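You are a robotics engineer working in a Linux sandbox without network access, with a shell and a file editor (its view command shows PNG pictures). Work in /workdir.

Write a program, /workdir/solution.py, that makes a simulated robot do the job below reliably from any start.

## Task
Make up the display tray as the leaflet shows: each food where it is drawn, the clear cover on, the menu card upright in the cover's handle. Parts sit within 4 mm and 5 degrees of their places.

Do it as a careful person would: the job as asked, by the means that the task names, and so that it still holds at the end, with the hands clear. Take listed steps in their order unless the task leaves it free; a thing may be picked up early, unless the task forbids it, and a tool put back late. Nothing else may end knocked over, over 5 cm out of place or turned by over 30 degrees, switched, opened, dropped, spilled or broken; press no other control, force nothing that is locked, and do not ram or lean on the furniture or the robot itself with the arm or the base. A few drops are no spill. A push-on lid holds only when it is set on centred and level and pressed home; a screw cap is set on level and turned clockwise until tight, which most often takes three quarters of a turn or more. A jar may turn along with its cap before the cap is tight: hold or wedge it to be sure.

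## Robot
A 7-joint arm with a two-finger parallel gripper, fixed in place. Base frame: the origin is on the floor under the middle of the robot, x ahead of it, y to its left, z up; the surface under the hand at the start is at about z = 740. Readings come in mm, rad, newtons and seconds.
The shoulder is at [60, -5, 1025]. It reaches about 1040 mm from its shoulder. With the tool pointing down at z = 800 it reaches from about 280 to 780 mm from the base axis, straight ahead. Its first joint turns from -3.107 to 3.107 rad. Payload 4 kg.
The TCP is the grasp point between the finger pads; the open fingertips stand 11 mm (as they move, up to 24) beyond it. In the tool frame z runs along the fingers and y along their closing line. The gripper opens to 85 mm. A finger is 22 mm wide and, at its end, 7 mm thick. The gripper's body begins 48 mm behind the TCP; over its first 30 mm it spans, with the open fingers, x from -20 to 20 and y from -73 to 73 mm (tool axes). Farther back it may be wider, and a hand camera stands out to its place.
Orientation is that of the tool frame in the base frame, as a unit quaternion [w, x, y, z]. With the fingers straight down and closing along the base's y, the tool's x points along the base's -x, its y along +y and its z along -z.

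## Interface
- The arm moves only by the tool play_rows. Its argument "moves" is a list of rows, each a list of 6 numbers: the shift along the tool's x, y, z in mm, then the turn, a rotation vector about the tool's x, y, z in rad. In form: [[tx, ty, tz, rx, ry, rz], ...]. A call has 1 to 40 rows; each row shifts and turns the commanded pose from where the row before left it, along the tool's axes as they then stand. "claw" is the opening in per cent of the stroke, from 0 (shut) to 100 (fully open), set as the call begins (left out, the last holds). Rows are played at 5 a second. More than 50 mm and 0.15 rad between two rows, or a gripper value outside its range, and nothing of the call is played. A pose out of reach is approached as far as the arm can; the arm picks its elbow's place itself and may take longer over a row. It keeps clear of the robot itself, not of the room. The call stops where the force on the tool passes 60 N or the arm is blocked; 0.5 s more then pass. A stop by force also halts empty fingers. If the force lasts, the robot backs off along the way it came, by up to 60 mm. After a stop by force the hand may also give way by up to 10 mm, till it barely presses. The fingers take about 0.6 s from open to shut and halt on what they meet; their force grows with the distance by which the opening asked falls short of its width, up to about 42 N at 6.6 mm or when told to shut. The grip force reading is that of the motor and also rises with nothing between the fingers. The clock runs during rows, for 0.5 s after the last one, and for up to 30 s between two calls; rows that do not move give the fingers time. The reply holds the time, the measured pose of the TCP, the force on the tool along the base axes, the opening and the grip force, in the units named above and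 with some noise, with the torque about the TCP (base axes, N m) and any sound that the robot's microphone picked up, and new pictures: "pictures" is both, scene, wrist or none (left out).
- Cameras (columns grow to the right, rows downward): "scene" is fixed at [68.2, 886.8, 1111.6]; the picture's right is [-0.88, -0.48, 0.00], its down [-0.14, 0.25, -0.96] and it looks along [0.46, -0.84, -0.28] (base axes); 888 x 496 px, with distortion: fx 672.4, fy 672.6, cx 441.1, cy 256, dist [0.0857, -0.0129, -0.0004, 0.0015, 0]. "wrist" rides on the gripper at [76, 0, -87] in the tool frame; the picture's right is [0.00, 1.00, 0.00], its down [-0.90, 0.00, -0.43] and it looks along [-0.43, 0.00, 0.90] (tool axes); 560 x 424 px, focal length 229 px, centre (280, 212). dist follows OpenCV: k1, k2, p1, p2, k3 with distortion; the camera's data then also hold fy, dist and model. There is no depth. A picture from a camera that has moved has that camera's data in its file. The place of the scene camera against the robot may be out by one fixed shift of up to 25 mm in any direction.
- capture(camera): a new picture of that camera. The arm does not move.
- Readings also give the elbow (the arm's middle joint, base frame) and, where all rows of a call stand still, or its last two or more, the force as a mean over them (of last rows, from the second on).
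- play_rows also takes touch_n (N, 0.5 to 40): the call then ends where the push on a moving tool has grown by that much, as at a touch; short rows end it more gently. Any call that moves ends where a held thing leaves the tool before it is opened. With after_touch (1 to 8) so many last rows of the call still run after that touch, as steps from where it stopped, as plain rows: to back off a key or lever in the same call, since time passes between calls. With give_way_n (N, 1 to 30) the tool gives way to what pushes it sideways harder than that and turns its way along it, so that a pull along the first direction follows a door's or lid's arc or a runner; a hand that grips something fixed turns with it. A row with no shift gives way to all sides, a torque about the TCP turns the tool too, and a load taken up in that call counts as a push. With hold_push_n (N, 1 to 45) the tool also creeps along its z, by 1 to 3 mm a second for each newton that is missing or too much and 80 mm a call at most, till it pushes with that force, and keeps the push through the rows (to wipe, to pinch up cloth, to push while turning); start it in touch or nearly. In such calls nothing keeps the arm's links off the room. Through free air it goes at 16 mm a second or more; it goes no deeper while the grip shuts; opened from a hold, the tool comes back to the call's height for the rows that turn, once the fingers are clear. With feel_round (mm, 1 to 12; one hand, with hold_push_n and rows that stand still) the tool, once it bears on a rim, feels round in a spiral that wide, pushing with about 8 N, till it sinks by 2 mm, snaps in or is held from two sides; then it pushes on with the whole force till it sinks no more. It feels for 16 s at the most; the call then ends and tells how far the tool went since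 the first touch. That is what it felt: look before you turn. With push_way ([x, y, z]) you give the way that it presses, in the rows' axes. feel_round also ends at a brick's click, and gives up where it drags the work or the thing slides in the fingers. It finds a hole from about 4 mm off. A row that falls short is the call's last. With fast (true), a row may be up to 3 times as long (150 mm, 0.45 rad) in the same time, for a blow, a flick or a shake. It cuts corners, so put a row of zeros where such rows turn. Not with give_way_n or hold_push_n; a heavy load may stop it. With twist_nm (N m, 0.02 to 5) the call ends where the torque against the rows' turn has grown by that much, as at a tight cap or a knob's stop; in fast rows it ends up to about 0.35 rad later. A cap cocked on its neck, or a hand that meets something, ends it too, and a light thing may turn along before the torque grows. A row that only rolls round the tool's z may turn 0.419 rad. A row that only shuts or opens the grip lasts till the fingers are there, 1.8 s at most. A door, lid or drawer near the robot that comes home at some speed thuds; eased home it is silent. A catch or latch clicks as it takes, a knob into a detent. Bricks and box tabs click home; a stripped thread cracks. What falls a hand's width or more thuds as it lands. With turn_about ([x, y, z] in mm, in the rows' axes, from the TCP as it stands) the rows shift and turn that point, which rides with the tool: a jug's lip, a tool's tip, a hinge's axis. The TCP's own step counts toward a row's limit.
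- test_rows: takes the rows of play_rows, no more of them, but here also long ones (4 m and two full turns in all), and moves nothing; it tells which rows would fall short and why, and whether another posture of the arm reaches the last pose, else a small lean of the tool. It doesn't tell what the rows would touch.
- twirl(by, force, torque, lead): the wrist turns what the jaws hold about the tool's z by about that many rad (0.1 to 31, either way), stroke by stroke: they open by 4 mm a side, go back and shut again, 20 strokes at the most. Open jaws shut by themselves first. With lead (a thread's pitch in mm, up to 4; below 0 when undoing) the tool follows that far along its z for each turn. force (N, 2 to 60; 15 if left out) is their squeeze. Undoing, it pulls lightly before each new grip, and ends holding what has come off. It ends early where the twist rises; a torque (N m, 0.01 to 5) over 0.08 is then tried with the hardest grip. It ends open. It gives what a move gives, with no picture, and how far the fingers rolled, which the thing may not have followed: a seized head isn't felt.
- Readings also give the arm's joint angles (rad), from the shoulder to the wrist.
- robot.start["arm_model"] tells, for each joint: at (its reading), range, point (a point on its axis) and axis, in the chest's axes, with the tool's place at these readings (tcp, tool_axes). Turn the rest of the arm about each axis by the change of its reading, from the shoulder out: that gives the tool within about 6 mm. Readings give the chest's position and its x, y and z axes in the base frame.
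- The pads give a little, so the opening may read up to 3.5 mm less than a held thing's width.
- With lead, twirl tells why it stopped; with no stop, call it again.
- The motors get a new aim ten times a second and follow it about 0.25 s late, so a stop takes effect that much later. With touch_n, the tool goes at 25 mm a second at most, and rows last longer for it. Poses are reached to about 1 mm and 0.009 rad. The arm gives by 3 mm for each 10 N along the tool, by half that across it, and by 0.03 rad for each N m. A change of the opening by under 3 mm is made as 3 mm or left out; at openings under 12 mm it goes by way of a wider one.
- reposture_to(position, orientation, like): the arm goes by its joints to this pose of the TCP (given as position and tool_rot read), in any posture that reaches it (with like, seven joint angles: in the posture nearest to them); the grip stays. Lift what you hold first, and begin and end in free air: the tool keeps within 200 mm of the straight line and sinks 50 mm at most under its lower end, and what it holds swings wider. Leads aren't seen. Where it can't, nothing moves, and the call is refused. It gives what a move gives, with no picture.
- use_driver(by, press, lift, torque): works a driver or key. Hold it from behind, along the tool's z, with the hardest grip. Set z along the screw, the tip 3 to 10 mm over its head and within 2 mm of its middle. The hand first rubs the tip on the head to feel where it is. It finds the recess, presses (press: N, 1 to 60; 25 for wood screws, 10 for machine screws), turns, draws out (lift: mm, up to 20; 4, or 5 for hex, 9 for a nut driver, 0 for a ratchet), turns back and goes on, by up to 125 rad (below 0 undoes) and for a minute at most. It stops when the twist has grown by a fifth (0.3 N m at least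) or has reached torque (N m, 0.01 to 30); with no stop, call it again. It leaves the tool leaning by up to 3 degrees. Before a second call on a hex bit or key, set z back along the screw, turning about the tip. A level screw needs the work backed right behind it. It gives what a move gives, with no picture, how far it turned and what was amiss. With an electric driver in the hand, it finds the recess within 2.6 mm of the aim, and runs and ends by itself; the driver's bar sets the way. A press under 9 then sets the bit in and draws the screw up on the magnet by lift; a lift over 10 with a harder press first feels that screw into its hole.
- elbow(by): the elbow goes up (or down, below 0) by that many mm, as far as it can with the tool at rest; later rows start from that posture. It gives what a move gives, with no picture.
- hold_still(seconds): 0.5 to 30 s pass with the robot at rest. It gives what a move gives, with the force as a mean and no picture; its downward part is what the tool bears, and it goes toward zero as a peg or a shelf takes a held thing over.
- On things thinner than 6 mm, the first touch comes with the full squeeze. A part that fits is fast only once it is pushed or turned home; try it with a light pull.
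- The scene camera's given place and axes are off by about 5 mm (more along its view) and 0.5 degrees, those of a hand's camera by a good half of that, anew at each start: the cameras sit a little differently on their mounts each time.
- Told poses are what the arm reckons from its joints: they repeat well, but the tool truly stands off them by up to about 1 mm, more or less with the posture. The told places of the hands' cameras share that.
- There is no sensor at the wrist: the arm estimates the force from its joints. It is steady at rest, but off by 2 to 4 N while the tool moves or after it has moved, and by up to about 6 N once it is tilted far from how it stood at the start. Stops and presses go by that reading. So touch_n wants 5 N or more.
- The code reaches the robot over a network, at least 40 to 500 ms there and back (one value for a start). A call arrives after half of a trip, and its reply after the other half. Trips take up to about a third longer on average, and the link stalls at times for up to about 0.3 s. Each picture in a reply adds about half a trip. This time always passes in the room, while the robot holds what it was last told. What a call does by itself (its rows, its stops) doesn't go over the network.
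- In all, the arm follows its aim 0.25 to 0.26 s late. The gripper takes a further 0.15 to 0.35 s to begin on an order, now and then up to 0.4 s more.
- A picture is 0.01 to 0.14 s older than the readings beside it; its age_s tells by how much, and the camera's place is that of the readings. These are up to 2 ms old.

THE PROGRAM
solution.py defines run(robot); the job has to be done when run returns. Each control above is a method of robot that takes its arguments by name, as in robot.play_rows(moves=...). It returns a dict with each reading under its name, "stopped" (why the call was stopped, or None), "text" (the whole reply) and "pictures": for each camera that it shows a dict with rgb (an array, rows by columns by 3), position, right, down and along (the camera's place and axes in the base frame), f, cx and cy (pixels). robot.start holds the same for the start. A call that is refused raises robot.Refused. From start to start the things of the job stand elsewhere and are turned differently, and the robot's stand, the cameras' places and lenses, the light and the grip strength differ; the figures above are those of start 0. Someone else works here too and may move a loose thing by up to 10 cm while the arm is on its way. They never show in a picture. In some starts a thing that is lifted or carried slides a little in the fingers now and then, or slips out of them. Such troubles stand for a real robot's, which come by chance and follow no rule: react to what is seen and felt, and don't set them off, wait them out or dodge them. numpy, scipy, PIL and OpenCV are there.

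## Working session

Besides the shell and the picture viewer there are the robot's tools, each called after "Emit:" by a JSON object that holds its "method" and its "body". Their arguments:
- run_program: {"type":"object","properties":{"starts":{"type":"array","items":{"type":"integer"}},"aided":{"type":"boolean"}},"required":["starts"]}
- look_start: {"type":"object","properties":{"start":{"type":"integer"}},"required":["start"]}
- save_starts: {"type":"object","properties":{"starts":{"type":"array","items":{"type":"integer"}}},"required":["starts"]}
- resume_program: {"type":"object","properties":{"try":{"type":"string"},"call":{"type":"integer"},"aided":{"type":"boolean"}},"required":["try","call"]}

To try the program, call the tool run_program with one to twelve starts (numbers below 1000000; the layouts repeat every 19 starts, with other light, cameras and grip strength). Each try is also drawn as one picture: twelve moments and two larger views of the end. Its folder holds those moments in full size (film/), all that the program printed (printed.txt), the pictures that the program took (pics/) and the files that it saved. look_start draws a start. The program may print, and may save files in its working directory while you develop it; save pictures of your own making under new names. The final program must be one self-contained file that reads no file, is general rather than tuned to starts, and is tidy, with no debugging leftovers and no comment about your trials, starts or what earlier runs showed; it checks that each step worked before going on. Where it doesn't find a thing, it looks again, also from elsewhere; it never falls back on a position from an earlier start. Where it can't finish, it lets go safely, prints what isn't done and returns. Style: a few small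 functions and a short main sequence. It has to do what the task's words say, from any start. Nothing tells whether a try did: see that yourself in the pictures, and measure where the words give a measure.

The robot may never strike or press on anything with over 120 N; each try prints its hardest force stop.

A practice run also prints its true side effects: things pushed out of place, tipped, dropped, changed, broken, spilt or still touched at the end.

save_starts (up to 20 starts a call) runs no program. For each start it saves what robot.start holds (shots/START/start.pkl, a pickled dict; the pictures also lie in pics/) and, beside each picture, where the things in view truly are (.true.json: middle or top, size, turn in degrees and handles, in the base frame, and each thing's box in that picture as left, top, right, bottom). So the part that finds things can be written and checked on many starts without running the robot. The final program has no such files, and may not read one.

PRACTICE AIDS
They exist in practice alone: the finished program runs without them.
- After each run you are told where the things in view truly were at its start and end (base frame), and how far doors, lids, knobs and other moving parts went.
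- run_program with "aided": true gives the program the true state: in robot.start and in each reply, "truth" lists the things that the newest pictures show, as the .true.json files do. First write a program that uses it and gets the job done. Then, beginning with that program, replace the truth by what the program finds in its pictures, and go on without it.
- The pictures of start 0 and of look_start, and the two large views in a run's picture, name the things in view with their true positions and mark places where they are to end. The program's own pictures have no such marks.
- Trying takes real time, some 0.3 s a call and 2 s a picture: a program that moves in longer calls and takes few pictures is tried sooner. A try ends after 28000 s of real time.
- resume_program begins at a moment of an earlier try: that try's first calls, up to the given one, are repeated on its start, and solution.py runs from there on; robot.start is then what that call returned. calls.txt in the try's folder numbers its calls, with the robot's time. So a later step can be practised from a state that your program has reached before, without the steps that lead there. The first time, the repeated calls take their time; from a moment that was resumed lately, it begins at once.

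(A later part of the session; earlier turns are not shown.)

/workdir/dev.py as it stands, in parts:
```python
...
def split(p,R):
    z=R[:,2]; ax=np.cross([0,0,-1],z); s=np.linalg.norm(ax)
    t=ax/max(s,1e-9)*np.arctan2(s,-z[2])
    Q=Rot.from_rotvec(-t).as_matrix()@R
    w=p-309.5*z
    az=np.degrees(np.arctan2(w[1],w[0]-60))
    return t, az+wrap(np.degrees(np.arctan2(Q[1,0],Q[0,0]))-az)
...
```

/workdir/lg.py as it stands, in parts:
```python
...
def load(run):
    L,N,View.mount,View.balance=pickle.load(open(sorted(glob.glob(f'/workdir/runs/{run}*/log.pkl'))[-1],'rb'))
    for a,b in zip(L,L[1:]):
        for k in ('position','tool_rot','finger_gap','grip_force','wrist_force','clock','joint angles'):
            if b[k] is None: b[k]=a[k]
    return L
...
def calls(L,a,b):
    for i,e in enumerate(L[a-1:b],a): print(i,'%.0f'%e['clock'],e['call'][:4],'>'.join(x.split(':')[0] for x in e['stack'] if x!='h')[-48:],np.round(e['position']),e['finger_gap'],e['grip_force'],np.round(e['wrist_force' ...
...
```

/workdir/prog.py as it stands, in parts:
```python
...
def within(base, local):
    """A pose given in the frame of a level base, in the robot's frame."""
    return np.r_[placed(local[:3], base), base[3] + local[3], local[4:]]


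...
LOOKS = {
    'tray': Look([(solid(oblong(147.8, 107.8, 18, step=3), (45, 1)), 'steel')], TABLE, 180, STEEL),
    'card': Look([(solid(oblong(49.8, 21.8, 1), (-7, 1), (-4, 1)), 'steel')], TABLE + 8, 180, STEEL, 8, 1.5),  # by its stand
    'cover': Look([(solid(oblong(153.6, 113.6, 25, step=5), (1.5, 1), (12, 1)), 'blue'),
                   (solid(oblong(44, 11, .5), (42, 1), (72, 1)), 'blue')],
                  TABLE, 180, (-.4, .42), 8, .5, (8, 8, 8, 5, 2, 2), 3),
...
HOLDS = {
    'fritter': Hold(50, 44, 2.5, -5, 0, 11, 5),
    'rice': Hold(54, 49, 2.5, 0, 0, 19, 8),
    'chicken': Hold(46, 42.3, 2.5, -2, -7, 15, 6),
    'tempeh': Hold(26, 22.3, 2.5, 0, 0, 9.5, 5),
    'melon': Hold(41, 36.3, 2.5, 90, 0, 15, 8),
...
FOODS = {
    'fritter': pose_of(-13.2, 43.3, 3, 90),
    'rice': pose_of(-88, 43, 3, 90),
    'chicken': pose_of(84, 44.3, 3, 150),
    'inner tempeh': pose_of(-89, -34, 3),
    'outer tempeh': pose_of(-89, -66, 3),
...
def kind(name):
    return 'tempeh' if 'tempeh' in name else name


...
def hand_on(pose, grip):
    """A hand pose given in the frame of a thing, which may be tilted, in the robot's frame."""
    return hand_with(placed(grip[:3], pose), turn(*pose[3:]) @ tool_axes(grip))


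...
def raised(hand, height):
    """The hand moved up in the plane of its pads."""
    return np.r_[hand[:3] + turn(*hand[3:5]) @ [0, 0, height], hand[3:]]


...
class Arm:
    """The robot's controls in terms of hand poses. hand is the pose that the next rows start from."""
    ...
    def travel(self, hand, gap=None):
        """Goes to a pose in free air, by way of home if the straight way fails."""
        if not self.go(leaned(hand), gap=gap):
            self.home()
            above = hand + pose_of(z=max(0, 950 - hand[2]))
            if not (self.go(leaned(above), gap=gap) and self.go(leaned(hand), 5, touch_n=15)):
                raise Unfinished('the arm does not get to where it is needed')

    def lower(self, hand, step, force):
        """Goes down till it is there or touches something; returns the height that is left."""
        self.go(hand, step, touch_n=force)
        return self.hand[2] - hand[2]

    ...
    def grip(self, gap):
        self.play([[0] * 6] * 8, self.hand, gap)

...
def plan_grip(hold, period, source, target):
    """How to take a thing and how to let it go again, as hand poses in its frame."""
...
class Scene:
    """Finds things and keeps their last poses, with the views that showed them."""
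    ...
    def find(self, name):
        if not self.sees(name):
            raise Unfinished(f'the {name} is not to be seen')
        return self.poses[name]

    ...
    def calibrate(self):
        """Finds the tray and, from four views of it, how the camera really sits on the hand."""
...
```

Emit:
{"method": "run_program", "body": {"starts": [78,79,80,81,82,83,84,85,86,87]}}

```text
start 78: the program ran to its end; ended at 1260 s after 591 calls; force stops 0; side effects: show chicken broken; picture: runs/055_start78/film.png
truly, at the start (base frame, mm): display tray middle [379.0, -482.0, 763.0], turned 90.0 degrees; rice block middle [741.0, -214.0, 763.0], turned -43.0 degrees; vegetable fritter middle [688.0, -276.0, 755.0], turned -113.0 degrees; fried chicken piece middle [630.0, -332.0, 759.0], turned -36.0 degrees; tempeh finger middle [678.0, -128.0, 753.0], turned -45.0 degrees; tempeh finger middle [643.0, -169.0, 753.0], turned -40.0 degrees; corn round middle [598.0, -215.0, 761.0], turned -133.0 degrees; watermelon block middle [551.0, -269.0, 757.0], turned -137.0 degrees; clear tray cover middle [95.0, -750.0, 776.0], turned -131.0 degrees; menu card middle [722.0, -385.0, 778.0], turned -145.0 degrees; portion pan middle [650.0, -235.0, 746.0], turned -133.0 degrees
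truly, at the end (base frame, mm): display tray middle [381.0, -482.0, 763.0], turned 90.0 degrees; rice block middle [295.0, -439.0, 762.0], turned -90.0 degrees; vegetable fritter middle [368.0, -440.0, 754.0], turned 83.0 degrees; fried chicken piece middle [567.0, 28.0, 755.0], turned -176.0 degrees; tempeh finger middle [678.0, -128.0, 753.0], turned -45.0 degrees; tempeh finger middle [643.0, -169.0, 753.0], turned -40.0 degrees; corn round middle [598.0, -215.0, 761.0], turned -133.0 degrees; watermelon block middle [551.0, -269.0, 757.0], turned -137.0 degrees; clear tray cover middle [95.0, -750.0, 776.0], turned -131.0 degrees; menu card middle [722.0, -385.0, 778.0], turned -145.0 degrees; leaflet middle [574.0, -747.0, 873.0], turned -135.0 degrees; portion pan middle [650.0, -236.0, 746.0], turned -133.0 degrees; card stand middle [722.0, -385.0, 751.0], turned -55.0 degrees
Not done: the chicken does not come to lie flat.

start 79: the program ran to its end; ended at 636 s after 292 calls; force stops 0; side effects: none; picture: runs/055_start79/film.png
truly, at the start (base frame, mm): display tray middle [595.0, -70.0, 763.0], turned -95.0 degrees; rice block middle [571.0, 429.0, 763.0], turned 1.0 degrees; vegetable fritter middle [576.0, 347.0, 755.0], turned -69.0 degrees; fried chicken piece middle [574.0, 266.0, 759.0], turned 8.0 degrees; tempeh finger middle [467.0, 446.0, 753.0], turned -1.0 degrees; tempeh finger middle [470.0, 393.0, 753.0], turned 4.0 degrees; corn round middle [469.0, 328.0, 761.0], turned -89.0 degrees; watermelon block middle [473.0, 257.0, 757.0], turned -93.0 degrees; clear tray cover middle [640.0, -391.0, 776.0], turned 98.0 degrees; menu card middle [783.0, 185.0, 778.0], turned -88.0 degrees; portion pan middle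 [521.0, 350.0, 746.0], turned -89.0 degrees
truly, at the end (base frame, mm): display tray middle [595.0, -69.0, 763.0], turned -95.0 degrees; rice block middle [679.0, -120.0, 762.0], turned 85.0 degrees; vegetable fritter middle [604.0, -113.0, 754.0], turned -96.0 degrees; fried chicken piece middle [508.0, -104.0, 758.0], turned -35.0 degrees; tempeh finger middle [685.0, -42.0, 753.0], turned -5.0 degrees; tempeh finger middle [689.0, -12.0, 753.0], turned -5.0 degrees; corn round middle [600.0, -18.0, 760.0], turned -96.0 degrees; watermelon block middle [512.0, -9.0, 756.0], turned -5.0 degrees; clear tray cover middle [593.0, -68.0, 813.0], turned 85.0 degrees; menu card middle [594.0, -68.0, 865.0], turned -5.0 degrees; card stand middle [788.0, 185.0, 751.0], turned 2.0 degrees; portion pan middle [521.0, 350.0, 746.0], turned -89.0 degrees; leaflet middle [929.0, -10.0, 873.0], turned -90.0 degrees
The tray is made up.

start 80: the program ran to its end; ended at 590 s after 306 calls; force stops 0; side effects: none; picture: runs/055_start80/film.png
truly, at the start (base frame, mm): display tray middle [511.0, -93.0, 763.0], turned 73.0 degrees; rice block middle [551.0, 345.0, 763.0], turned 22.0 degrees; vegetable fritter middle [585.0, 271.0, 755.0], turned -48.0 degrees; fried chicken piece middle [612.0, 194.0, 759.0], turned 29.0 degrees; tempeh finger middle [447.0, 323.0, 753.0], turned 20.0 degrees; tempeh finger middle [470.0, 274.0, 753.0], turned 25.0 degrees; corn round middle [492.0, 214.0, 761.0], turned -68.0 degrees; watermelon block middle [522.0, 148.0, 757.0], turned -72.0 degrees; clear tray cover middle [589.0, -445.0, 776.0], turned -28.0 degrees; menu card middle [770.0, 27.0, 778.0], turned -97.0 degrees; portion pan middle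 [533.0, 253.0, 746.0], turned -68.0 degrees
truly, at the end (base frame, mm): display tray middle [511.0, -95.0, 763.0], turned 73.0 degrees; rice block middle [440.0, -29.0, 762.0], turned 74.0 degrees; vegetable fritter middle [512.0, -50.0, 754.0], turned 74.0 degrees; fried chicken piece middle [605.0, -77.0, 758.0], turned 133.0 degrees; tempeh finger middle [417.0, -102.0, 753.0], turned -17.0 degrees; tempeh finger middle [408.0, -133.0, 753.0], turned -17.0 degrees; corn round middle [497.0, -145.0, 760.0], turned -81.0 degrees; watermelon block middle [582.0, -171.0, 756.0], turned 164.0 degrees; clear tray cover middle [511.0, -96.0, 813.0], turned 73.0 degrees; menu card middle [511.0, -96.0, 865.0], turned 163.0 degrees; portion pan middle [533.0, 253.0, 746.0], turned -68.0 degrees; card stand middle [771.0, 26.0, 751.0], turned -7.0 degrees
The tray is made up.

start 81: the program ran to its end; ended at 532 s after 283 calls; force stops 0; side effects: none; picture: runs/055_start81/film.png
truly, at the start (base frame, mm): display tray middle [579.0, 43.0, 763.0], turned -86.0 degrees; rice block middle [624.0, 433.0, 763.0], turned -14.0 degrees; vegetable fritter middle [608.0, 353.0, 755.0], turned -84.0 degrees; fried chicken piece middle [585.0, 275.0, 759.0], turned -7.0 degrees; tempeh finger middle [528.0, 477.0, 753.0], turned -16.0 degrees; tempeh finger middle [517.0, 424.0, 753.0], turned -11.0 degrees; corn round middle [500.0, 362.0, 761.0], turned -104.0 degrees; watermelon block middle [485.0, 292.0, 757.0], turned -108.0 degrees; clear tray cover middle [484.0, -294.0, 776.0], turned 111.0 degrees; menu card middle [734.0, 353.0, 778.0], turned -99.0 degrees; portion pan middle [555.0, 369.0, 746.0], turned -104.0 degrees
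truly, at the end (base frame, mm): display tray middle [579.0, 44.0, 763.0], turned -86.0 degrees; rice block middle [670.0, 9.0, 762.0], turned -87.0 degrees; vegetable fritter middle [595.0, 2.0, 754.0], turned -87.0 degrees; fried chicken piece middle [499.0, -4.0, 758.0], turned -26.0 degrees; tempeh finger middle [664.0, 85.0, 753.0], turned 3.0 degrees; tempeh finger middle [661.0, 116.0, 753.0], turned 4.0 degrees; corn round middle [576.0, 94.0, 760.0], turned -111.0 degrees; watermelon block middle [486.0, 87.0, 756.0], turned 4.0 degrees; clear tray cover middle [578.0, 46.0, 813.0], turned 94.0 degrees; menu card middle [579.0, 47.0, 865.0], turned -176.0 degrees; portion pan middle [555.0, 369.0, 746.0], turned -104.0 degrees; card stand middle [737.0, 352.0, 751.0], turned -9.0 degrees; leaflet middle [883.0, -24.0, 873.0], turned -84.0 degrees
The tray is made up.

start 82: the program ran to its end; ended at 685 s after 320 calls; force stops 0; side effects: none; picture: runs/055_start82/film.png
truly, at the start (base frame, mm): display tray middle [655.0, 158.0, 763.0], turned -94.0 degrees; rice block middle [591.0, 548.0, 763.0], turned 16.0 degrees; vegetable fritter middle [617.0, 471.0, 755.0], turned -54.0 degrees; fried chicken piece middle [635.0, 392.0, 759.0], turned 23.0 degrees; tempeh finger middle [485.0, 539.0, 753.0], turned 14.0 degrees; tempeh finger middle [502.0, 487.0, 753.0], turned 19.0 degrees; corn round middle [518.0, 425.0, 761.0], turned -74.0 degrees; watermelon block middle [540.0, 357.0, 757.0], turned -78.0 degrees; clear tray cover middle [682.0, -291.0, 776.0], turned -73.0 degrees; menu card middle [759.0, 345.0, 778.0], turned -98.0 degrees
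truly, at the end (base frame, mm): display tray middle [655.0, 159.0, 763.0], turned -94.0 degrees; rice block middle [739.0, 110.0, 762.0], turned 86.0 degrees; fried chicken piece middle [570.0, 121.0, 758.0], turned -31.0 degrees; tempeh finger middle [748.0, 217.0, 753.0], turned -5.0 degrees; tempeh finger middle [746.0, 188.0, 753.0], turned -4.0 degrees; corn round middle [657.0, 209.0, 760.0], turned -94.0 degrees; watermelon block middle [570.0, 215.0, 756.0], turned -4.0 degrees; clear tray cover middle [655.0, 156.0, 813.0], turned -94.0 degrees; menu card middle [654.0, 156.0, 865.0], turned 176.0 degrees; card stand middle [763.0, 344.0, 751.0], turned -8.0 degrees; portion pan middle [563.0, 459.0, 746.0], turned -74.0 degrees; leaflet middle [929.0, 90.0, 873.0], turned -90.0 degrees
The tray is made up.

start 83: the program ran to its end; ended at 599 s after 309 calls; force stops 0; side effects: none; picture: runs/055_start83/film.png
truly, at the start (base frame, mm): display tray middle [681.0, -112.0, 763.0], turned -176.0 degrees; rice block middle [622.0, 304.0, 763.0], turned 7.0 degrees; vegetable fritter middle [635.0, 223.0, 755.0], turned -63.0 degrees; fried chicken piece middle [641.0, 142.0, 759.0], turned 14.0 degrees; tempeh finger middle [516.0, 311.0, 753.0], turned 5.0 degrees; tempeh finger middle [525.0, 257.0, 753.0], turned 10.0 degrees; corn round middle [531.0, 194.0, 761.0], turned -83.0 degrees; watermelon block middle [542.0, 122.0, 757.0], turned -87.0 degrees; clear tray cover middle [569.0, -470.0, 776.0], turned 93.0 degrees; menu card middle [750.0, 177.0, 778.0], turned -105.0 degrees; leaflet middle [919.0, -214.0, 873.0], turned -88.0 degrees
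truly, at the end (base frame, mm): display tray middle [682.0, -109.0, 763.0], turned -176.0 degrees; rice block middle [647.0, -199.0, 762.0], turned 4.0 degrees; vegetable fritter middle [640.0, -124.0, 754.0], turned -177.0 degrees; fried chicken piece middle [632.0, -28.0, 758.0], turned -117.0 degrees; tempeh finger middle [720.0, -195.0, 753.0], turned -87.0 degrees; tempeh finger middle [753.0, -193.0, 753.0], turned -89.0 degrees; corn round middle [732.0, -105.0, 760.0], turned -100.0 degrees; watermelon block middle [726.0, -17.0, 756.0], turned -86.0 degrees; clear tray cover middle [683.0, -108.0, 813.0], turned 4.0 degrees; menu card middle [682.0, -108.0, 865.0], turned -86.0 degrees; leaflet middle [919.0, -214.0, 873.0], turned -88.0 degrees; card stand middle [750.0, 176.0, 751.0], turned -15.0 degrees; portion pan middle [580.0, 220.0, 746.0], turned -83.0 degrees
The tray is made up.

start 84: the program ran to its end; ended at 564 s after 272 calls; force stops 0; side effects: none; picture: runs/055_start84/film.png
truly, at the start (base frame, mm): display tray middle [540.0, 45.0, 763.0], turned 68.0 degrees; rice block middle [585.0, 510.0, 763.0], turned 2.0 degrees; vegetable fritter middle [592.0, 429.0, 755.0], turned -68.0 degrees; fried chicken piece middle [591.0, 347.0, 759.0], turned 9.0 degrees; tempeh finger middle [480.0, 526.0, 753.0], turned 0.0 degrees; tempeh finger middle [484.0, 472.0, 753.0], turned 5.0 degrees; corn round middle [485.0, 408.0, 761.0], turned -88.0 degrees; watermelon block middle [490.0, 336.0, 757.0], turned -92.0 degrees; clear tray cover middle [650.0, -312.0, 776.0], turned 80.0 degrees; menu card middle [704.0, 389.0, 778.0], turned -116.0 degrees; portion pan middle [536.0, 430.0, 746.0], turned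 -88.0 degrees
truly, at the end (base frame, mm): display tray middle [541.0, 44.0, 763.0], turned 67.0 degrees; rice block middle [477.0, 117.0, 762.0], turned 67.0 degrees; vegetable fritter middle [547.0, 89.0, 754.0], turned 67.0 degrees; fried chicken piece middle [636.0, 54.0, 758.0], turned 127.0 degrees; tempeh finger middle [445.0, 47.0, 753.0], turned -23.0 degrees; tempeh finger middle [435.0, 18.0, 753.0], turned -23.0 degrees; corn round middle [522.0, -3.0, 760.0], turned -86.0 degrees; watermelon block middle [604.0, -36.0, 756.0], turned 157.0 degrees; clear tray cover middle [542.0, 44.0, 813.0], turned 68.0 degrees; menu card middle [543.0, 43.0, 865.0], turned 158.0 degrees; portion pan middle [536.0, 430.0, 746.0], turned -88.0 degrees; card stand middle [705.0, 388.0, 751.0], turned -26.0 degrees; leaflet middle [897.0, 61.0, 873.0], turned -91.0 degrees
The tray is made up.

start 85: the program ran to its end; ended at 765 s after 400 calls; force stops 0; side effects: none; picture: runs/055_start85/film.png
truly, at the start (base frame, mm): display tray middle [625.0, -114.0, 763.0], turned 91.0 degrees; rice block middle [567.0, 266.0, 763.0], turned 0.0 degrees; vegetable fritter middle [572.0, 185.0, 755.0], turned -70.0 degrees; fried chicken piece middle [568.0, 103.0, 759.0], turned 7.0 degrees; tempeh finger middle [463.0, 285.0, 753.0], turned -2.0 degrees; tempeh finger middle [466.0, 231.0, 753.0], turned 3.0 degrees; corn round middle [464.0, 167.0, 761.0], turned -90.0 degrees; watermelon block middle [467.0, 95.0, 757.0], turned -94.0 degrees; clear tray cover middle [560.0, -478.0, 776.0], turned 39.0 degrees; menu card middle [706.0, 165.0, 778.0], turned -87.0 degrees
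truly, at the end (base frame, mm): display tray middle [626.0, -116.0, 763.0], turned 91.0 degrees; rice block middle [538.0, -76.0, 762.0], turned -89.0 degrees; vegetable fritter middle [611.0, -72.0, 754.0], turned 91.0 degrees; fried chicken piece middle [708.0, -70.0, 758.0], turned 151.0 degrees; tempeh finger middle [538.0, -153.0, 753.0], turned 1.0 degrees; tempeh finger middle [539.0, -184.0, 753.0], turned 1.0 degrees; corn round middle [625.0, -168.0, 760.0], turned -90.0 degrees; watermelon block middle [715.0, -163.0, 756.0], turned -178.0 degrees; clear tray cover middle [625.0, -117.0, 813.0], turned 91.0 degrees; menu card middle [626.0, -117.0, 865.0], turned -178.0 degrees; portion pan middle [516.0, 188.0, 746.0], turned -90.0 degrees; card stand middle [708.0, 165.0, 751.0], turned 3.0 degrees; leaflet middle [916.0, -91.0, 873.0], turned -90.0 degrees
The tray is made up.

start 86: the program ran to its end; ended at 629 s after 307 calls; force stops 0; side effects: none; picture: runs/055_start86/film.png
truly, at the start (base frame, mm): display tray middle [682.0, -84.0, 763.0], turned 176.0 degrees; rice block middle [648.0, 379.0, 763.0], turned 12.0 degrees; vegetable fritter middle [669.0, 300.0, 755.0], turned -58.0 degrees; fried chicken piece middle [682.0, 220.0, 759.0], turned 19.0 degrees; tempeh finger middle [542.0, 376.0, 753.0], turned 10.0 degrees; tempeh finger middle [556.0, 324.0, 753.0], turned 15.0 degrees; corn round middle [567.0, 261.0, 761.0], turned -78.0 degrees; watermelon block middle [585.0, 191.0, 757.0], turned -82.0 degrees; clear tray cover middle [574.0, -456.0, 776.0], turned -149.0 degrees; menu card middle [790.0, 249.0, 778.0], turned -91.0 degrees; portion pan middle [614.0, 292.0, 746.0], turned -78.0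 degrees
truly, at the end (base frame, mm): display tray middle [684.0, -81.0, 763.0], turned 176.0 degrees; rice block middle [635.0, -165.0, 762.0], turned -3.0 degrees; vegetable fritter middle [639.0, -90.0, 754.0], turned 176.0 degrees; fried chicken piece middle [648.0, 5.0, 758.0], turned -123.0 degrees; tempeh finger middle [742.0, -173.0, 753.0], turned 86.0 degrees; tempeh finger middle [710.0, -171.0, 753.0], turned 85.0 degrees; corn round middle [733.0, -85.0, 760.0], turned -81.0 degrees; watermelon block middle [741.0, 4.0, 756.0], turned -94.0 degrees; clear tray cover middle [683.0, -81.0, 813.0], turned 176.0 degrees; menu card middle [683.0, -82.0, 865.0], turned -94.0 degrees; leaflet middle [972.0, -76.0, 873.0], turned -91.0 degrees; card stand middle [796.0, 247.0, 751.0], turned -1.0 degrees; portion pan middle [614.0, 292.0, 746.0], turned -78.0 degrees
The tray is made up.

start 87: the program ran to its end; ended at 682 s after 318 calls; force stops 0; side effects: none; picture: runs/055_start87/film.png
truly, at the start (base frame, mm): display tray middle [625.0, 19.0, 763.0], turned 165.0 degrees; rice block middle [674.0, 440.0, 763.0], turned -19.0 degrees; vegetable fritter middle [651.0, 362.0, 755.0], turned -89.0 degrees; fried chicken piece middle [620.0, 286.0, 759.0], turned -12.0 degrees; tempeh finger middle [583.0, 493.0, 753.0], turned -21.0 degrees; tempeh finger middle [567.0, 441.0, 753.0], turned -16.0 degrees; corn round middle [544.0, 381.0, 761.0], turned -109.0 degrees; watermelon block middle [522.0, 313.0, 757.0], turned -113.0 degrees; clear tray cover middle [694.0, -365.0, 776.0], turned -124.0 degrees; menu card middle [840.0, 301.0, 778.0], turned -89.0 degrees
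truly, at the end (base frame, mm): display tray middle [626.0, 20.0, 763.0], turned 165.0 degrees; rice block middle [563.0, -54.0, 762.0], turned -15.0 degrees; vegetable fritter middle [582.0, 19.0, 754.0], turned 165.0 degrees; fried chicken piece middle [605.0, 112.0, 758.0], turned -135.0 degrees; tempeh finger middle [667.0, -81.0, 753.0], turned -105.0 degrees; tempeh finger middle [635.0, -74.0, 753.0], turned 74.0 degrees; corn round middle [676.0, 5.0, 760.0], turned -118.0 degrees; watermelon block middle [697.0, 93.0, 756.0], turned -105.0 degrees; clear tray cover middle [627.0, 21.0, 813.0], turned 165.0 degrees; menu card middle [628.0, 21.0, 865.0], turned -105.0 degrees
The tray is made up.
```

```bash
cd /workdir && ls runs/055_start78 && cat runs/055_start78/printed.txt && cat judge.py && head -c 1500 runs/055_start78/calls.txt && ls runs/055_start78/pics | wc -l
```

```text
calls.txt
film
film.png
pics
printed.txt
solution.py
Not done: the chicken does not come to lie flat.
# judges runs from their logs' last truths or from the printed end state
import sys,re,glob,numpy as np
from prog import *
1 1.3 s play_rows
2 9.3 s reposture_to
3 12.5 s play_rows
4 12.7 s capture
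5 15.7 s play_rows
6 15.9 s capture
7 18.2 s play_rows
8 18.4 s capture
9 21.4 s play_rows
10 21.6 s capture
11 23.8 s play_rows
12 24.0 s capture
13 42.1 s play_rows
14 43.2 s play_rows
15 43.4 s capture
16 47.0 s play_rows
17 47.2 s capture
18 50.9 s play_rows
19 51.1 s capture
20 54.8 s play_rows
21 55.0 s capture
22 62.5 s play_rows
23 62.8 s capture
24 69.9 s play_rows
25 70.1 s capture
26 71.3 s play_rows
27 74.0 s play_rows
28 76.8 s play_rows
29 80.2 s play_rows
30 81.8 s play_rows
31 83.0 s play_rows
32 88.7 s play_rows
33 88.9 s capture
34 90.0 s play_rows
35 92.4 s play_rows
36 95.0 s play_rows
37 97.7 s play_rows
38 99.2 s play_rows
39 100.2 s play_rows
40 102.3 s play_rows
41 102.5 s capture
42 112.4 s play_rows
43 112.6 s capture
44 115.9 s play_rows
45 116.2 s capture
46 118.0 s play_rows
47 120.9 s play_rows
48 123.6 s play_rows
49 126.5 s play_rows
50 128.1 s play_rows
51 129.2 s play_rows
52 132.4 s play_rows
53 132.6 s capture
54 133.7 s play_rows
55 136.0 s play_rows
56 138.6 s play_rows
57 141.7 s play_rows
58 143.3 s play_rows
59 144.2 s play_rows
60 145.9 s play_rows
61 146.1 s capture
62 156.0 s play_rows
63 156.2 s capture
64 161.1 s play_rows
65 161.3 s capture
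66 163.1 s play_rows
67 165.8 s play_rows
68 168.5 s play_rows
69 171.0 s play_rows
70 173.7 s play_rows
71 174.8 s play_rows
72 176.4 s play_rows
73 176.6 s capture
74 178.5 s play_rows
75 178.7 s capture
76 180.2 s pl244
```

View /workdir/runs/055_start78/film.png

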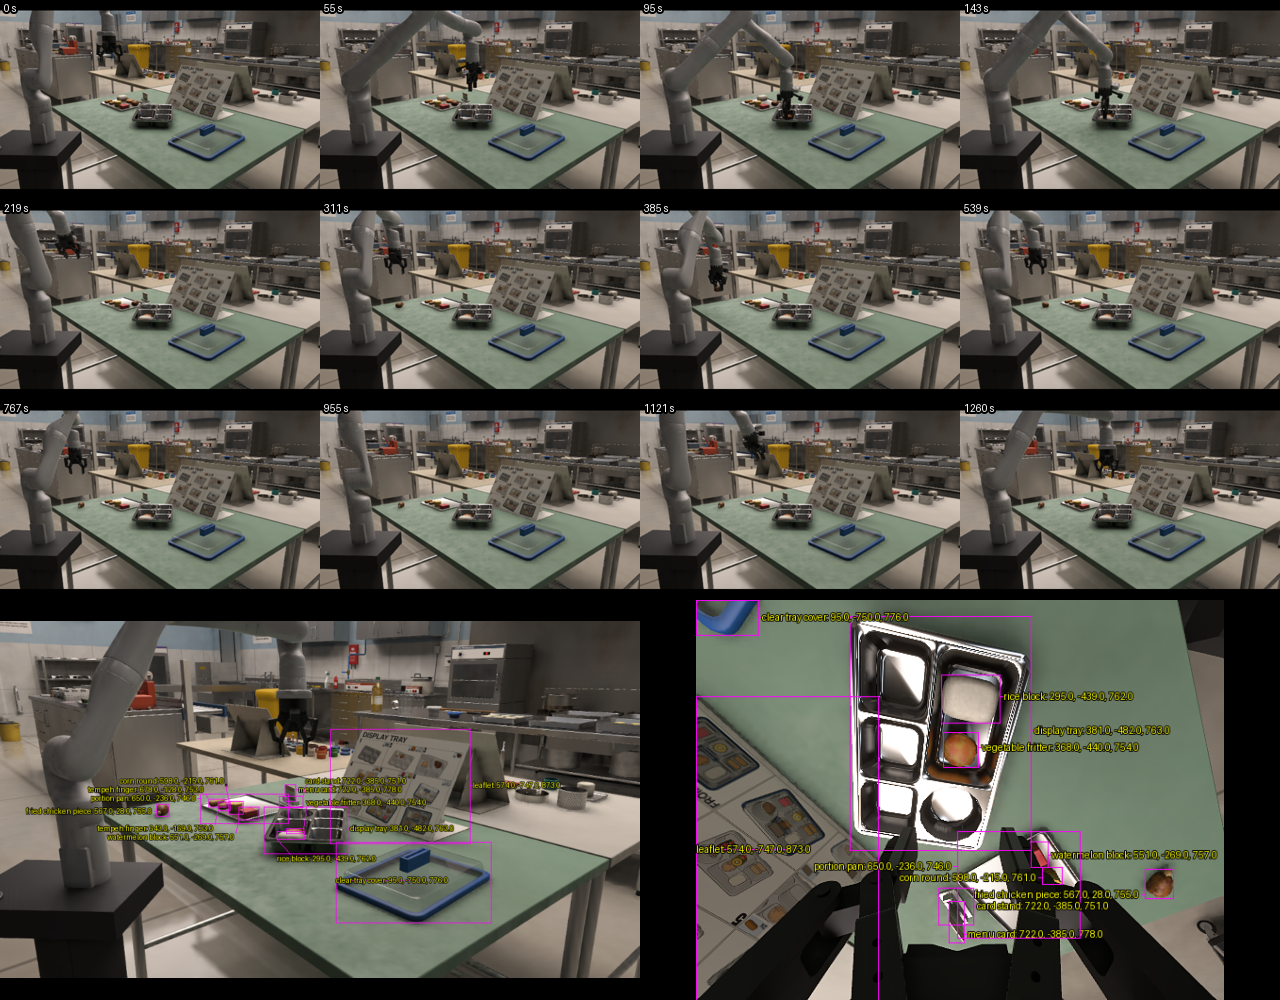

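```bash
cd /workdir && cp prog.py prog_e.py && printf "import sys; sys.path.insert(0,'/workdir')\nfrom spy import run\n" > solution.py && sed -n 66,140p runs/055_start78/calls.txt | tr '\n' ';'
```

```text
66 163.1 s play_rows;67 165.8 s play_rows;68 168.5 s play_rows;69 171.0 s play_rows;70 173.7 s play_rows;71 174.8 s play_rows;72 176.4 s play_rows;73 176.6 s capture;74 178.5 s play_rows;75 178.7 s capture;76 180.2 s play_rows;77 180.4 s capture;78 193.5 s play_rows;79 193.7 s capture;80 201.4 s play_rows;81 201.6 s capture;82 207.2 s play_rows;83 210.1 s reposture_to;84 213.4 s play_rows;85 213.6 s capture;86 216.4 s play_rows;87 216.6 s capture;88 218.7 s play_rows;89 218.9 s capture;90 221.7 s play_rows;91 222.0 s capture;92 224.3 s play_rows;93 224.5 s capture;94 230.1 s play_rows;95 233.7 s play_rows;96 235.8 s play_rows;97 237.1 s play_rows;98 238.4 s play_rows;99 239.8 s play_rows;100 241.1 s play_rows;101 242.5 s play_rows;102 243.8 s play_rows;103 245.1 s play_rows;104 246.4 s play_rows;105 247.8 s play_rows;106 249.1 s play_rows;107 250.4 s play_rows;108 251.8 s play_rows;109 253.1 s play_rows;110 254.4 s play_rows;111 255.8 s play_rows;112 257.1 s play_rows;113 258.4 s play_rows;114 259.7 s play_rows;115 261.0 s play_rows;116 262.0 s play_rows;117 264.7 s play_rows;118 267.0 s play_rows;119 269.8 s play_rows;120 272.3 s play_rows;121 275.5 s play_rows;122 277.7 s play_rows;123 279.0 s play_rows;124 281.5 s play_rows;125 282.6 s play_rows;126 286.6 s play_rows;127 289.3 s play_rows;128 291.2 s play_rows;129 292.5 s play_rows;130 294.0 s play_rows;131 294.2 s capture;132 296.1 s play_rows;133 296.3 s capture;134 297.8 s play_rows;135 298.0 s capture;136 311.4 s play_rows;137 313.8 s reposture_to;138 317.7 s play_rows;139 317.9 s capture;140 319.9 s play_rows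;
```

Emit:
{"method": "run_program", "body": {"starts": [78], "aided": true}}

```text
start 78: the program ran to its end; ended at 621 s after 305 calls; force stops 0; side effects: none; picture: runs/056_start78/film.png
truly, at the start (base frame, mm): display tray middle [379.0, -482.0, 763.0], turned 90.0 degrees; rice block middle [741.0, -214.0, 763.0], turned -43.0 degrees; vegetable fritter middle [688.0, -276.0, 755.0], turned -113.0 degrees; fried chicken piece middle [630.0, -332.0, 759.0], turned -36.0 degrees; tempeh finger middle [678.0, -128.0, 753.0], turned -45.0 degrees; tempeh finger middle [643.0, -169.0, 753.0], turned -40.0 degrees; corn round middle [598.0, -215.0, 761.0], turned -133.0 degrees; watermelon block middle [551.0, -269.0, 757.0], turned -137.0 degrees; clear tray cover middle [95.0, -750.0, 776.0], turned -131.0 degrees; menu card middle [722.0, -385.0, 778.0], turned -145.0 degrees; portion pan middle [650.0, -235.0, 746.0], turned -133.0 degrees
truly, at the end (base frame, mm): display tray middle [381.0, -485.0, 763.0], turned 90.0 degrees; rice block middle [295.0, -442.0, 762.0], turned -90.0 degrees; vegetable fritter middle [369.0, -443.0, 754.0], turned 91.0 degrees; fried chicken piece middle [466.0, -442.0, 758.0], turned 151.0 degrees; tempeh finger middle [292.0, -516.0, 753.0], turned 0.0 degrees; tempeh finger middle [292.0, -550.0, 753.0], turned -1.0 degrees; corn round middle [381.0, -536.0, 760.0], turned -142.0 degrees; watermelon block middle [470.0, -535.0, 756.0], turned 180.0 degrees; clear tray cover middle [380.0, -486.0, 813.0], turned -90.0 degrees; menu card middle [381.0, -486.0, 865.0], turned -180.0 degrees
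99 chicken (3.8 -2.7 1.6) true (2.3 -2.8 2.0 0.0)
193 melon (3.1 -0.7 -0.4) true (3.0 0.0 0.0 0.0)
234 inner tempeh (-0.3 2.9 -0.6) true (0.0 3.0 0.0 0.0)
302 card (0.7 -0.1 0.2 0.6) true (-1.0 0.0 0.0 0.0)
The tray is made up.
303 END 0.75: fri 1.8/1, ric 2.0/0, chi 1.6/1, inn 3.0/0, out 1.0/1, mel 1.0/0, cor 0.0/1, cov 1.4/0, car 1.0/0
```

```bash
cd /workdir && ls runs/055_start78/pics | tr '\n' ' ' | cut -c1-900; echo; cat runs/055_start78/pics/$(ls runs/055_start78/pics | grep json | sed -n 20p); echo; grep -c capture runs/055_start78/calls.txt; python - <<'E'
import sys; sys.path.insert(0,'/workdir')
from lg import *
L=load('056_start78'); calls(L,62,82)
E
```

```text
000_scene.json 000_scene.png 000_wrist.json 000_wrist.png 005_wrist.json 005_wrist.png 008_wrist.json 008_wrist.png 010_wrist.json 010_wrist.png 013_wrist.json 013_wrist.png 015_wrist.json 015_wrist.png 019_wrist.json 019_wrist.png 021_wrist.json 021_wrist.png 024_wrist.json 024_wrist.png 027_wrist.json 027_wrist.png 030_wrist.json 030_wrist.png 033_wrist.json 033_wrist.png 044_wrist.json 044_wrist.png 054_wrist.json 054_wrist.png 057_wrist.json 057_wrist.png 059_wrist.json 059_wrist.png 069_wrist.json 069_wrist.png 079_wrist.json 079_wrist.png 082_wrist.json 082_wrist.png 084_wrist.json 084_wrist.png 094_wrist.json 094_wrist.png 096_wrist.json 096_wrist.png 098_wrist.json 098_wrist.png 101_wrist.json 101_wrist.png 103_wrist.json 103_wrist.png 108_wrist.json 108_wrist.png 110_wrist.json 110_wrist.png 113_wrist.json 113_wrist.png 115_wrist.json 115_wrist.png 117_wrist.json 117_wrist.png 1

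{"position": [631.1, -334.4, 933.4], "right": [-0.5012, -0.8654, 0.0005], "down": [-0.7808, 0.4523, 0.4312], "along": [-0.3734, 0.2157, -0.9022], "f": 229.4, "cx": 280.0, "cy": 212.0, "age_s": 0.022}
120
62 145 play and_cover>place_food>move>pick_up>travel>go>play [ 742. -215.  832.] 68.0 0.0 [-1.  2. -1.] 
63 145 capt fill_and_cover>place_food>move>pick_up>look [ 742. -215.  832.] 68.0 0.0 [-1.  2. -1.] 
64 146 play and_cover>place_food>move>pick_up>travel>go>play [ 742. -215.  818.] 68.0 0.0 [-2.  2. -0.] 
65 149 play _and_cover>place_food>move>pick_up>lower>go>play [ 742. -215.  772.] 68.0 0.1 [-1.  1.  3.] 
66 152 play fill_and_cover>place_food>move>pick_up>grip>play [ 742. -215.  772.] 58.0 0.0 [-1.  1.  3.] 
67 155 play fill_and_cover>place_food>move>pick_up>grip>play [ 742. -215.  773.] 51.1 10.6 [-2.  0.  5.] 
68 156 play _and_cover>place_food>move>deliver>carry>go>play [ 742. -214.  797.] 51.1 10.4 [-2.  1. -3.] 
69 157 play ver>place_food>move>deliver>carry>travel>go>play [ 742. -215.  846.] 51.1 10.0 [-2.  1. -1.] 
70 161 play ver>place_food>move>deliver>carry>travel>go>play [ 295. -440.  841.] 51.1 10.5 [-1.  3. -0.] 
71 161 capt ill_and_cover>place_food>move>deliver>carry>look [ 295. -440.  841.] 51.1 10.5 [-1.  3. -0.] 
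72 162 play ver>place_food>move>deliver>carry>travel>go>play [ 295. -440.  826.] 51.1 10.1 [-2.  2. -1.] 
73 164 play e_food>move>deliver>carry>set_down>lower>go>play [ 296. -441.  787.] 51.1 10.0 [-1.  0.  0.] 
74 167 play e_food>move>deliver>carry>set_down>lower>go>play [ 296. -441.  772.] 51.1 10.3 [-3.  4.  2.] 
75 170 play place_food>move>deliver>carry>set_down>grip>play [ 296. -441.  771.] 56.4 0.1 [-2.  2. -1.] 
76 171 play r>place_food>move>deliver>carry>set_down>go>play [ 296. -441.  801.] 56.4 0.1 [-1.  2.  0.] 
77 172 play _food>move>deliver>carry>set_down>travel>go>play [ 295. -440.  832.] 56.4 0.0 [-1.  2. -0.] 
78 174 play ees><genexpr>>spot>look_over>look>travel>go>play [ 259. -374.  845.] 56.4 0.0 [-1.  0.  2.] 
79 174 capt er>place_food>sees><genexpr>>spot>look_over>look [ 259. -374.  845.] 56.4 0.0 [-1.  0.  2.] 
80 182 play ees><genexpr>>spot>look_over>look>travel>go>play [ 565. -296.  845.] 56.4 0.1 [-2.  2. -0.] 
81 182 capt er>place_food>sees><genexpr>>spot>look_over>look [ 565. -296.  845.] 56.4 0.1 [-2.  2. -0.] 
82 187 play and_cover>place_food>move>pick_up>travel>go>play [ 626. -329.  831.] 60.4 0.1 [-2.  3.  1.] 
```

```bash
cd /workdir && python - <<'E'
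import cv2,glob,json,numpy as np
F=sorted(glob.glob('runs/055_start78/pics/*_wrist.png'))
C=[l.split()[0] for l in open('runs/055_start78/calls.txt') if 'capture' in l]
ims=[]
for f,c in list(zip(F[1:],C))[18:25]+list(zip(F[1:],C))[30:35]:
    im=cv2.imread(f)[:300,130:430].copy(); cv2.putText(im,c+' '+f.split('/')[-1][:3],(3,14),0,.5,(0,255,255),1); ims.append(im)
cv2.imwrite('v/a.png',np.vstack([np.hstack(ims[j:j+4]) for j in (0,4,8)]))
E
cat > rs.py <<'E'
def run(robot):
    s=robot.start
    print(s.get('text','')[:700])
    r=robot.capture(camera='wrist')
    print([(t['name'],t['centre'],t['yaw'],t['tilt']) for t in r.get('truth',[]) if 'chick' in t['name']])
E
cp rs.py solution.py
```

```text
(no output)
```

View /workdir/v/a.png

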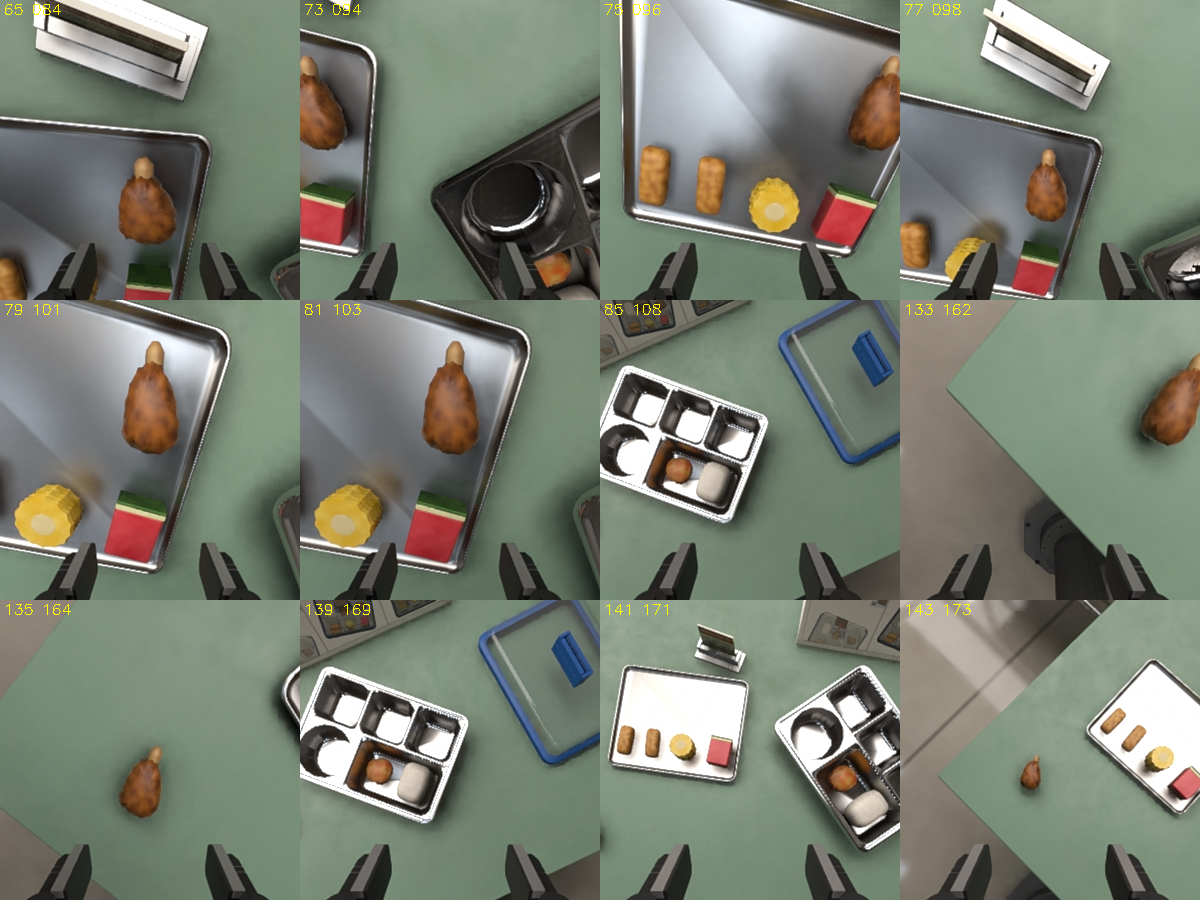

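Emit:
{"method": "resume_program", "body": {"try": "055_start78", "call": 69, "aided": true}}

```text
start 78: the program ran to its end; ended at 171 s after 1 calls; force stops 0; side effects: show chicken broken; picture: runs/057_start78/film.png
truly, at the start (base frame, mm): display tray middle [379.0, -482.0, 763.0], turned 90.0 degrees; rice block middle [741.0, -214.0, 763.0], turned -43.0 degrees; vegetable fritter middle [688.0, -276.0, 755.0], turned -113.0 degrees; fried chicken piece middle [630.0, -332.0, 759.0], turned -36.0 degrees; tempeh finger middle [678.0, -128.0, 753.0], turned -45.0 degrees; tempeh finger middle [643.0, -169.0, 753.0], turned -40.0 degrees; corn round middle [598.0, -215.0, 761.0], turned -133.0 degrees; watermelon block middle [551.0, -269.0, 757.0], turned -137.0 degrees; clear tray cover middle [95.0, -750.0, 776.0], turned -131.0 degrees; menu card middle [722.0, -385.0, 778.0], turned -145.0 degrees; portion pan middle [650.0, -235.0, 746.0], turned -133.0 degrees
truly, at the end (base frame, mm): display tray middle [381.0, -482.0, 763.0], turned 90.0 degrees; rice block middle [295.0, -439.0, 762.0], turned -90.0 degrees; vegetable fritter middle [369.0, -439.0, 754.0], turned 90.0 degrees; fried chicken piece middle [630.0, -333.0, 759.0], turned -34.0 degrees; tempeh finger middle [678.0, -128.0, 753.0], turned -45.0 degrees; tempeh finger middle [643.0, -169.0, 753.0], turned -40.0 degrees; corn round middle [598.0, -215.0, 761.0], turned -133.0 degrees; watermelon block middle [551.0, -269.0, 757.0], turned -137.0 degrees; clear tray cover middle [95.0, -750.0, 776.0], turned -131.0 degrees; menu card middle [722.0, -385.0, 778.0], turned -145.0 degrees; portion pan middle [650.0, -235.0, 746.0], turned -133.0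 degrees; card stand middle [722.0, -385.0, 751.0], turned -55.0 degrees; leaflet middle [574.0, -747.0, 873.0], turned -135.0 degrees
clock: 171.0
position: [625.2, -330.2, 771.6]
tool_rot: [-0.008, 0.944, -0.33, -0.023]
wrist_force: [0.3, 4.5, 1.5]
mean force: [-0.5, 3.22, 1.51]
torque: [-0.64, 0.11, 0.04]
finger_gap: 43.6
grip_force: 0.0
joint angles: [-0.579, 1.136, -0.133, 0.841, 0.122, 1.218, -0.195]
elbow: [375.9, -213.9, 1203.0]
joints allow a turn about the tool's z of: [3.142, -3.491]
chest position: [0.0, 0.1, 1024.7]
chest axes: [[1.0, 0.0, 0.0], [0.0, 1.0, 0.0], [0.0, 0.0, 1.0]]
stopped in row 8: the held thing left the tool; the commanded pose is now the measured one
[('fried chicken piece', [630.0, -333.0, 759.0], -34.0, 0)]
```

```bash
cd /workdir && python - <<'E'
import sys; sys.path.insert(0,'/workdir')
import glob,pickle,numpy as np
from collections import defaultdict
D=defaultdict(list)
for f in sorted(glob.glob('runs/0[3-5][0-9]_*/log.pkl')):
    try: L=pickle.load(open(f,'rb'))[0]
    except Exception as x: continue
    for i,e in enumerate(L):
        st=[x.split(':')[0] for x in e['stack']]
        if 'pick_up' in st and 'grip' in st and i+1<len(L) and e.get('grip_force') is not None:
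            n=[x.split(':')[1] for x in e['stack'] if x.startswith('pick_up:')][0]
            D[n.split()[-1],round(e['kw']['claw']*.85,1)].append((f.split('/')[1],e['finger_gap'],e['grip_force'],(e['stopped'] or '')[:40]))
for k in sorted(D):
    if k[0] in('card','cover'): continue
    v=D[k]; g=np.array([(a[1],a[2]) for a in v])
    print(k,len(v),'gap',np.percentile(g[:,0],[0,10,50,90,100]),'force',np.percentile(g[:,1],[0,10,50,90,100]),[a for a in v if a[3]][:3])
print(sorted([(a[2],a[1],a[0][:3]+a[0][9:]) for a in D['chicken',42.3]]))
E
```

```text
('chicken', 42.3) 47 gap [44.4 44.8 45.2 45.6 45.6] force [ 5.9   7.06  8.1  10.2  11.9 ] []
('chicken', 49.5) 46 gap [49.1  49.25 49.7  50.   50.1 ] force [0.  0.  0.  0.1 0.2] []
('corn', 41.0) 38 gap [44.4  44.6  45.6  46.03 46.1 ] force [ 8.   11.38 14.7  21.06 23.9 ] []
('corn', 49.5) 38 gap [49.1  49.1  49.65 50.   50.1 ] force [0.  0.  0.1 0.1 0.2] []
('fritter', 44.0) 57 gap [42.8  43.26 44.9  45.2  46.  ] force [0.6 1.3 2.1 3.6 4.3] [('043_start64', 45.1, 4.3, 'stopped in row 8: the held thing left th'), ('044_start62', 44.8, 1.3, 'stopped in row 8: the held thing left th'), ('044_start64', 45.1, 3.3, 'stopped in row 8: the held thing left th')]
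('fritter', 53.5) 49 gap [53.   53.08 53.2  53.3  54.  ] force [0.  0.  0.  0.1 0.3] []
('melon', 36.3) 38 gap [38.2  38.37 38.5  38.9  39.3 ] force [ 5.1   6.    7.95  9.36 10.3 ] []
('melon', 44.5) 38 gap [44.   44.37 44.55 45.2  45.3 ] force [0.  0.  0.1 0.1 0.2] []
('rice', 49.0) 52 gap [51.1  51.2  51.25 51.6  52.  ] force [ 5.5   6.62  8.    9.5  11.2 ] []
('rice', 57.5) 52 gap [57.2  57.21 57.6  58.   58.1 ] force [0.  0.  0.1 0.1 0.2] []
('tempeh', 22.3) 85 gap [24.3 24.4 24.8 25.  25.2] force [ 4.9   6.32  8.7  10.8  13.3 ] []
('tempeh', 29.5) 85 gap [29.1 29.1 29.6 30.  30.1] force [0.  0.  0.1 0.1 0.2] []
[(5.9, 45.6, '05467'), (6.7, 45.1, '05475'), (6.8, 45.1, '03446'), (6.9, 45.1, '03443'), (7.0, 44.8, '03336'), (7.1, 44.7, '04365'), (7.2, 45.1, '03436'), (7.2, 45.2, '03552'), (7.2, 45.6, '05473'), (7.3, 45.2, '03448'), (7.4, 45.1, '03445'), (7.4, 45.2, '03550'), (7.4, 45.2, '04365'), (7.4, 45.2, '04465'), (7.4, 45.5, '03551'), (7.6, 44.9, '03322'), (7.6, 45.2, '03557'), (7.7, 45.2, '04762'), (7.9, 45.1, '03558'), (7.9, 45.2, '03553'), (8.0, 44.8, '05468'), (8.0, 45.2, '05477'), (8.1, 45.2, '03555'), (8.1, 45.3, '05472'), (8.2, 44.5, '03447'), (8.2, 45.1, '03442'), (8.2, 45.6, '05474'), (8.4, 45.2, '04765'), (8.4, 45.4, '05469'), (8.6, 45.1, '05476'), (8.6, 45.6, '03554'), (8.8, 45.1, '03560'), (9.0, 45.2, '03340'), (9.1, 45.6, '03559'), (9.2, 45.6, '05470'), (9.6, 44.9, '03444'), (9.7, 45.2, '04465'), (9.8, 44.8, '04364'), (9.8, 44.8, '04364'), (10.0, 45.2, '05466'), (10.1, 44.6, '05471'), (10.2, 44.8, '04364'), (10.2, 45.2, '04765'), (10.3, 44.8, '04463'), (10.5, 44.8, '04363'), (10.6, 44.4, '05678'), (11.9, 45.1, '03342')]
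```

Emit:
{"method": "resume_program", "body": {"try": "055_start78", "call": 68, "aided": true}}

```text
start 78: the program ran to its end; ended at 169 s after 1 calls; force stops 0; side effects: none; picture: runs/058_start78/film.png
truly, at the start (base frame, mm): display tray middle [379.0, -482.0, 763.0], turned 90.0 degrees; rice block middle [741.0, -214.0, 763.0], turned -43.0 degrees; vegetable fritter middle [688.0, -276.0, 755.0], turned -113.0 degrees; fried chicken piece middle [630.0, -332.0, 759.0], turned -36.0 degrees; tempeh finger middle [678.0, -128.0, 753.0], turned -45.0 degrees; tempeh finger middle [643.0, -169.0, 753.0], turned -40.0 degrees; corn round middle [598.0, -215.0, 761.0], turned -133.0 degrees; watermelon block middle [551.0, -269.0, 757.0], turned -137.0 degrees; clear tray cover middle [95.0, -750.0, 776.0], turned -131.0 degrees; menu card middle [722.0, -385.0, 778.0], turned -145.0 degrees; portion pan middle [650.0, -235.0, 746.0], turned -133.0 degrees
truly, at the end (base frame, mm): display tray middle [381.0, -482.0, 763.0], turned 90.0 degrees; rice block middle [295.0, -439.0, 762.0], turned -90.0 degrees; vegetable fritter middle [369.0, -439.0, 754.0], turned 90.0 degrees; fried chicken piece middle [630.0, -332.0, 759.0], turned -36.0 degrees; tempeh finger middle [678.0, -128.0, 753.0], turned -45.0 degrees; tempeh finger middle [643.0, -169.0, 753.0], turned -40.0 degrees; corn round middle [598.0, -215.0, 761.0], turned -133.0 degrees; watermelon block middle [551.0, -269.0, 757.0], turned -137.0 degrees; clear tray cover middle [95.0, -750.0, 776.0], turned -131.0 degrees; menu card middle [722.0, -385.0, 778.0], turned -145.0 degrees; portion pan middle [650.0, -235.0, 746.0], turned -133.0 degrees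; card stand middle [722.0, -385.0, 751.0], turned -55.0 degrees; leaflet middle [574.0, -747.0, 873.0], turned -135.0 degrees
clock: 168.5
position: [625.4, -330.2, 771.4]
tool_rot: [-0.007, 0.944, -0.329, -0.023]
wrist_force: [-0.4, 2.6, 1.1]
mean force: [-0.4, 2.59, 0.99]
torque: [-0.36, 0.05, 0.04]
finger_gap: 49.2
grip_force: 0.0
joint angles: [-0.579, 1.136, -0.133, 0.841, 0.122, 1.216, -0.197]
elbow: [375.9, -212.9, 1203.0]
joints allow a turn about the tool's z of: [3.142, -3.491]
chest position: [0.0, 0.1, 1024.7]
chest axes: [[1.0, 0.0, 0.0], [0.0, 1.0, 0.0], [0.0, 0.0, 1.0]]
[('fried chicken piece', [630.0, -332.0, 759.0], -36.0, 0)]
```

```bash
cd /workdir && cat > ex10.py <<'E'
# squeezes each food harder and harder
import sys; sys.path.insert(0,'/workdir')
import prog
from prog import *
def run(robot):
    arm=Arm(robot); sc=Scene(arm); sc.calibrate()
    for name in ('chicken','fritter','rice','inner tempeh','melon','corn'):
        hold=HOLDS[kind(name)]; sc.find(name)
        take,give=plan_grip(hold,LOOKS[kind(name)].period,sc.poses[name],within(sc.poses['tray'],FOODS[name]))
        hand=hand_on(sc.poses[name],take)
        arm.travel(raised(hand,60),hold.width+14); arm.lower(hand,5,10); out=[]
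        for d in (2.5,2,1.5,1,.5,0,-.5,-1,-1.5,-2,-2.5,-3,-4,-5):
            arm.grip(hold.width+3.5); arm.grip(hold.squeeze+d); out.append('%.1f:%.1f/%.1f%s'%(hold.squeeze+d,arm.gap,arm.squeeze,'!' if arm.stopped else ''))
        print(name,' '.join(out))
        arm.grip(hold.width+10); arm.travel(raised(hand,80))
E
printf "import sys; sys.path.insert(0,'/workdir')\nfrom ex10 import run\n" > solution.py
```

```text
(no output)
```

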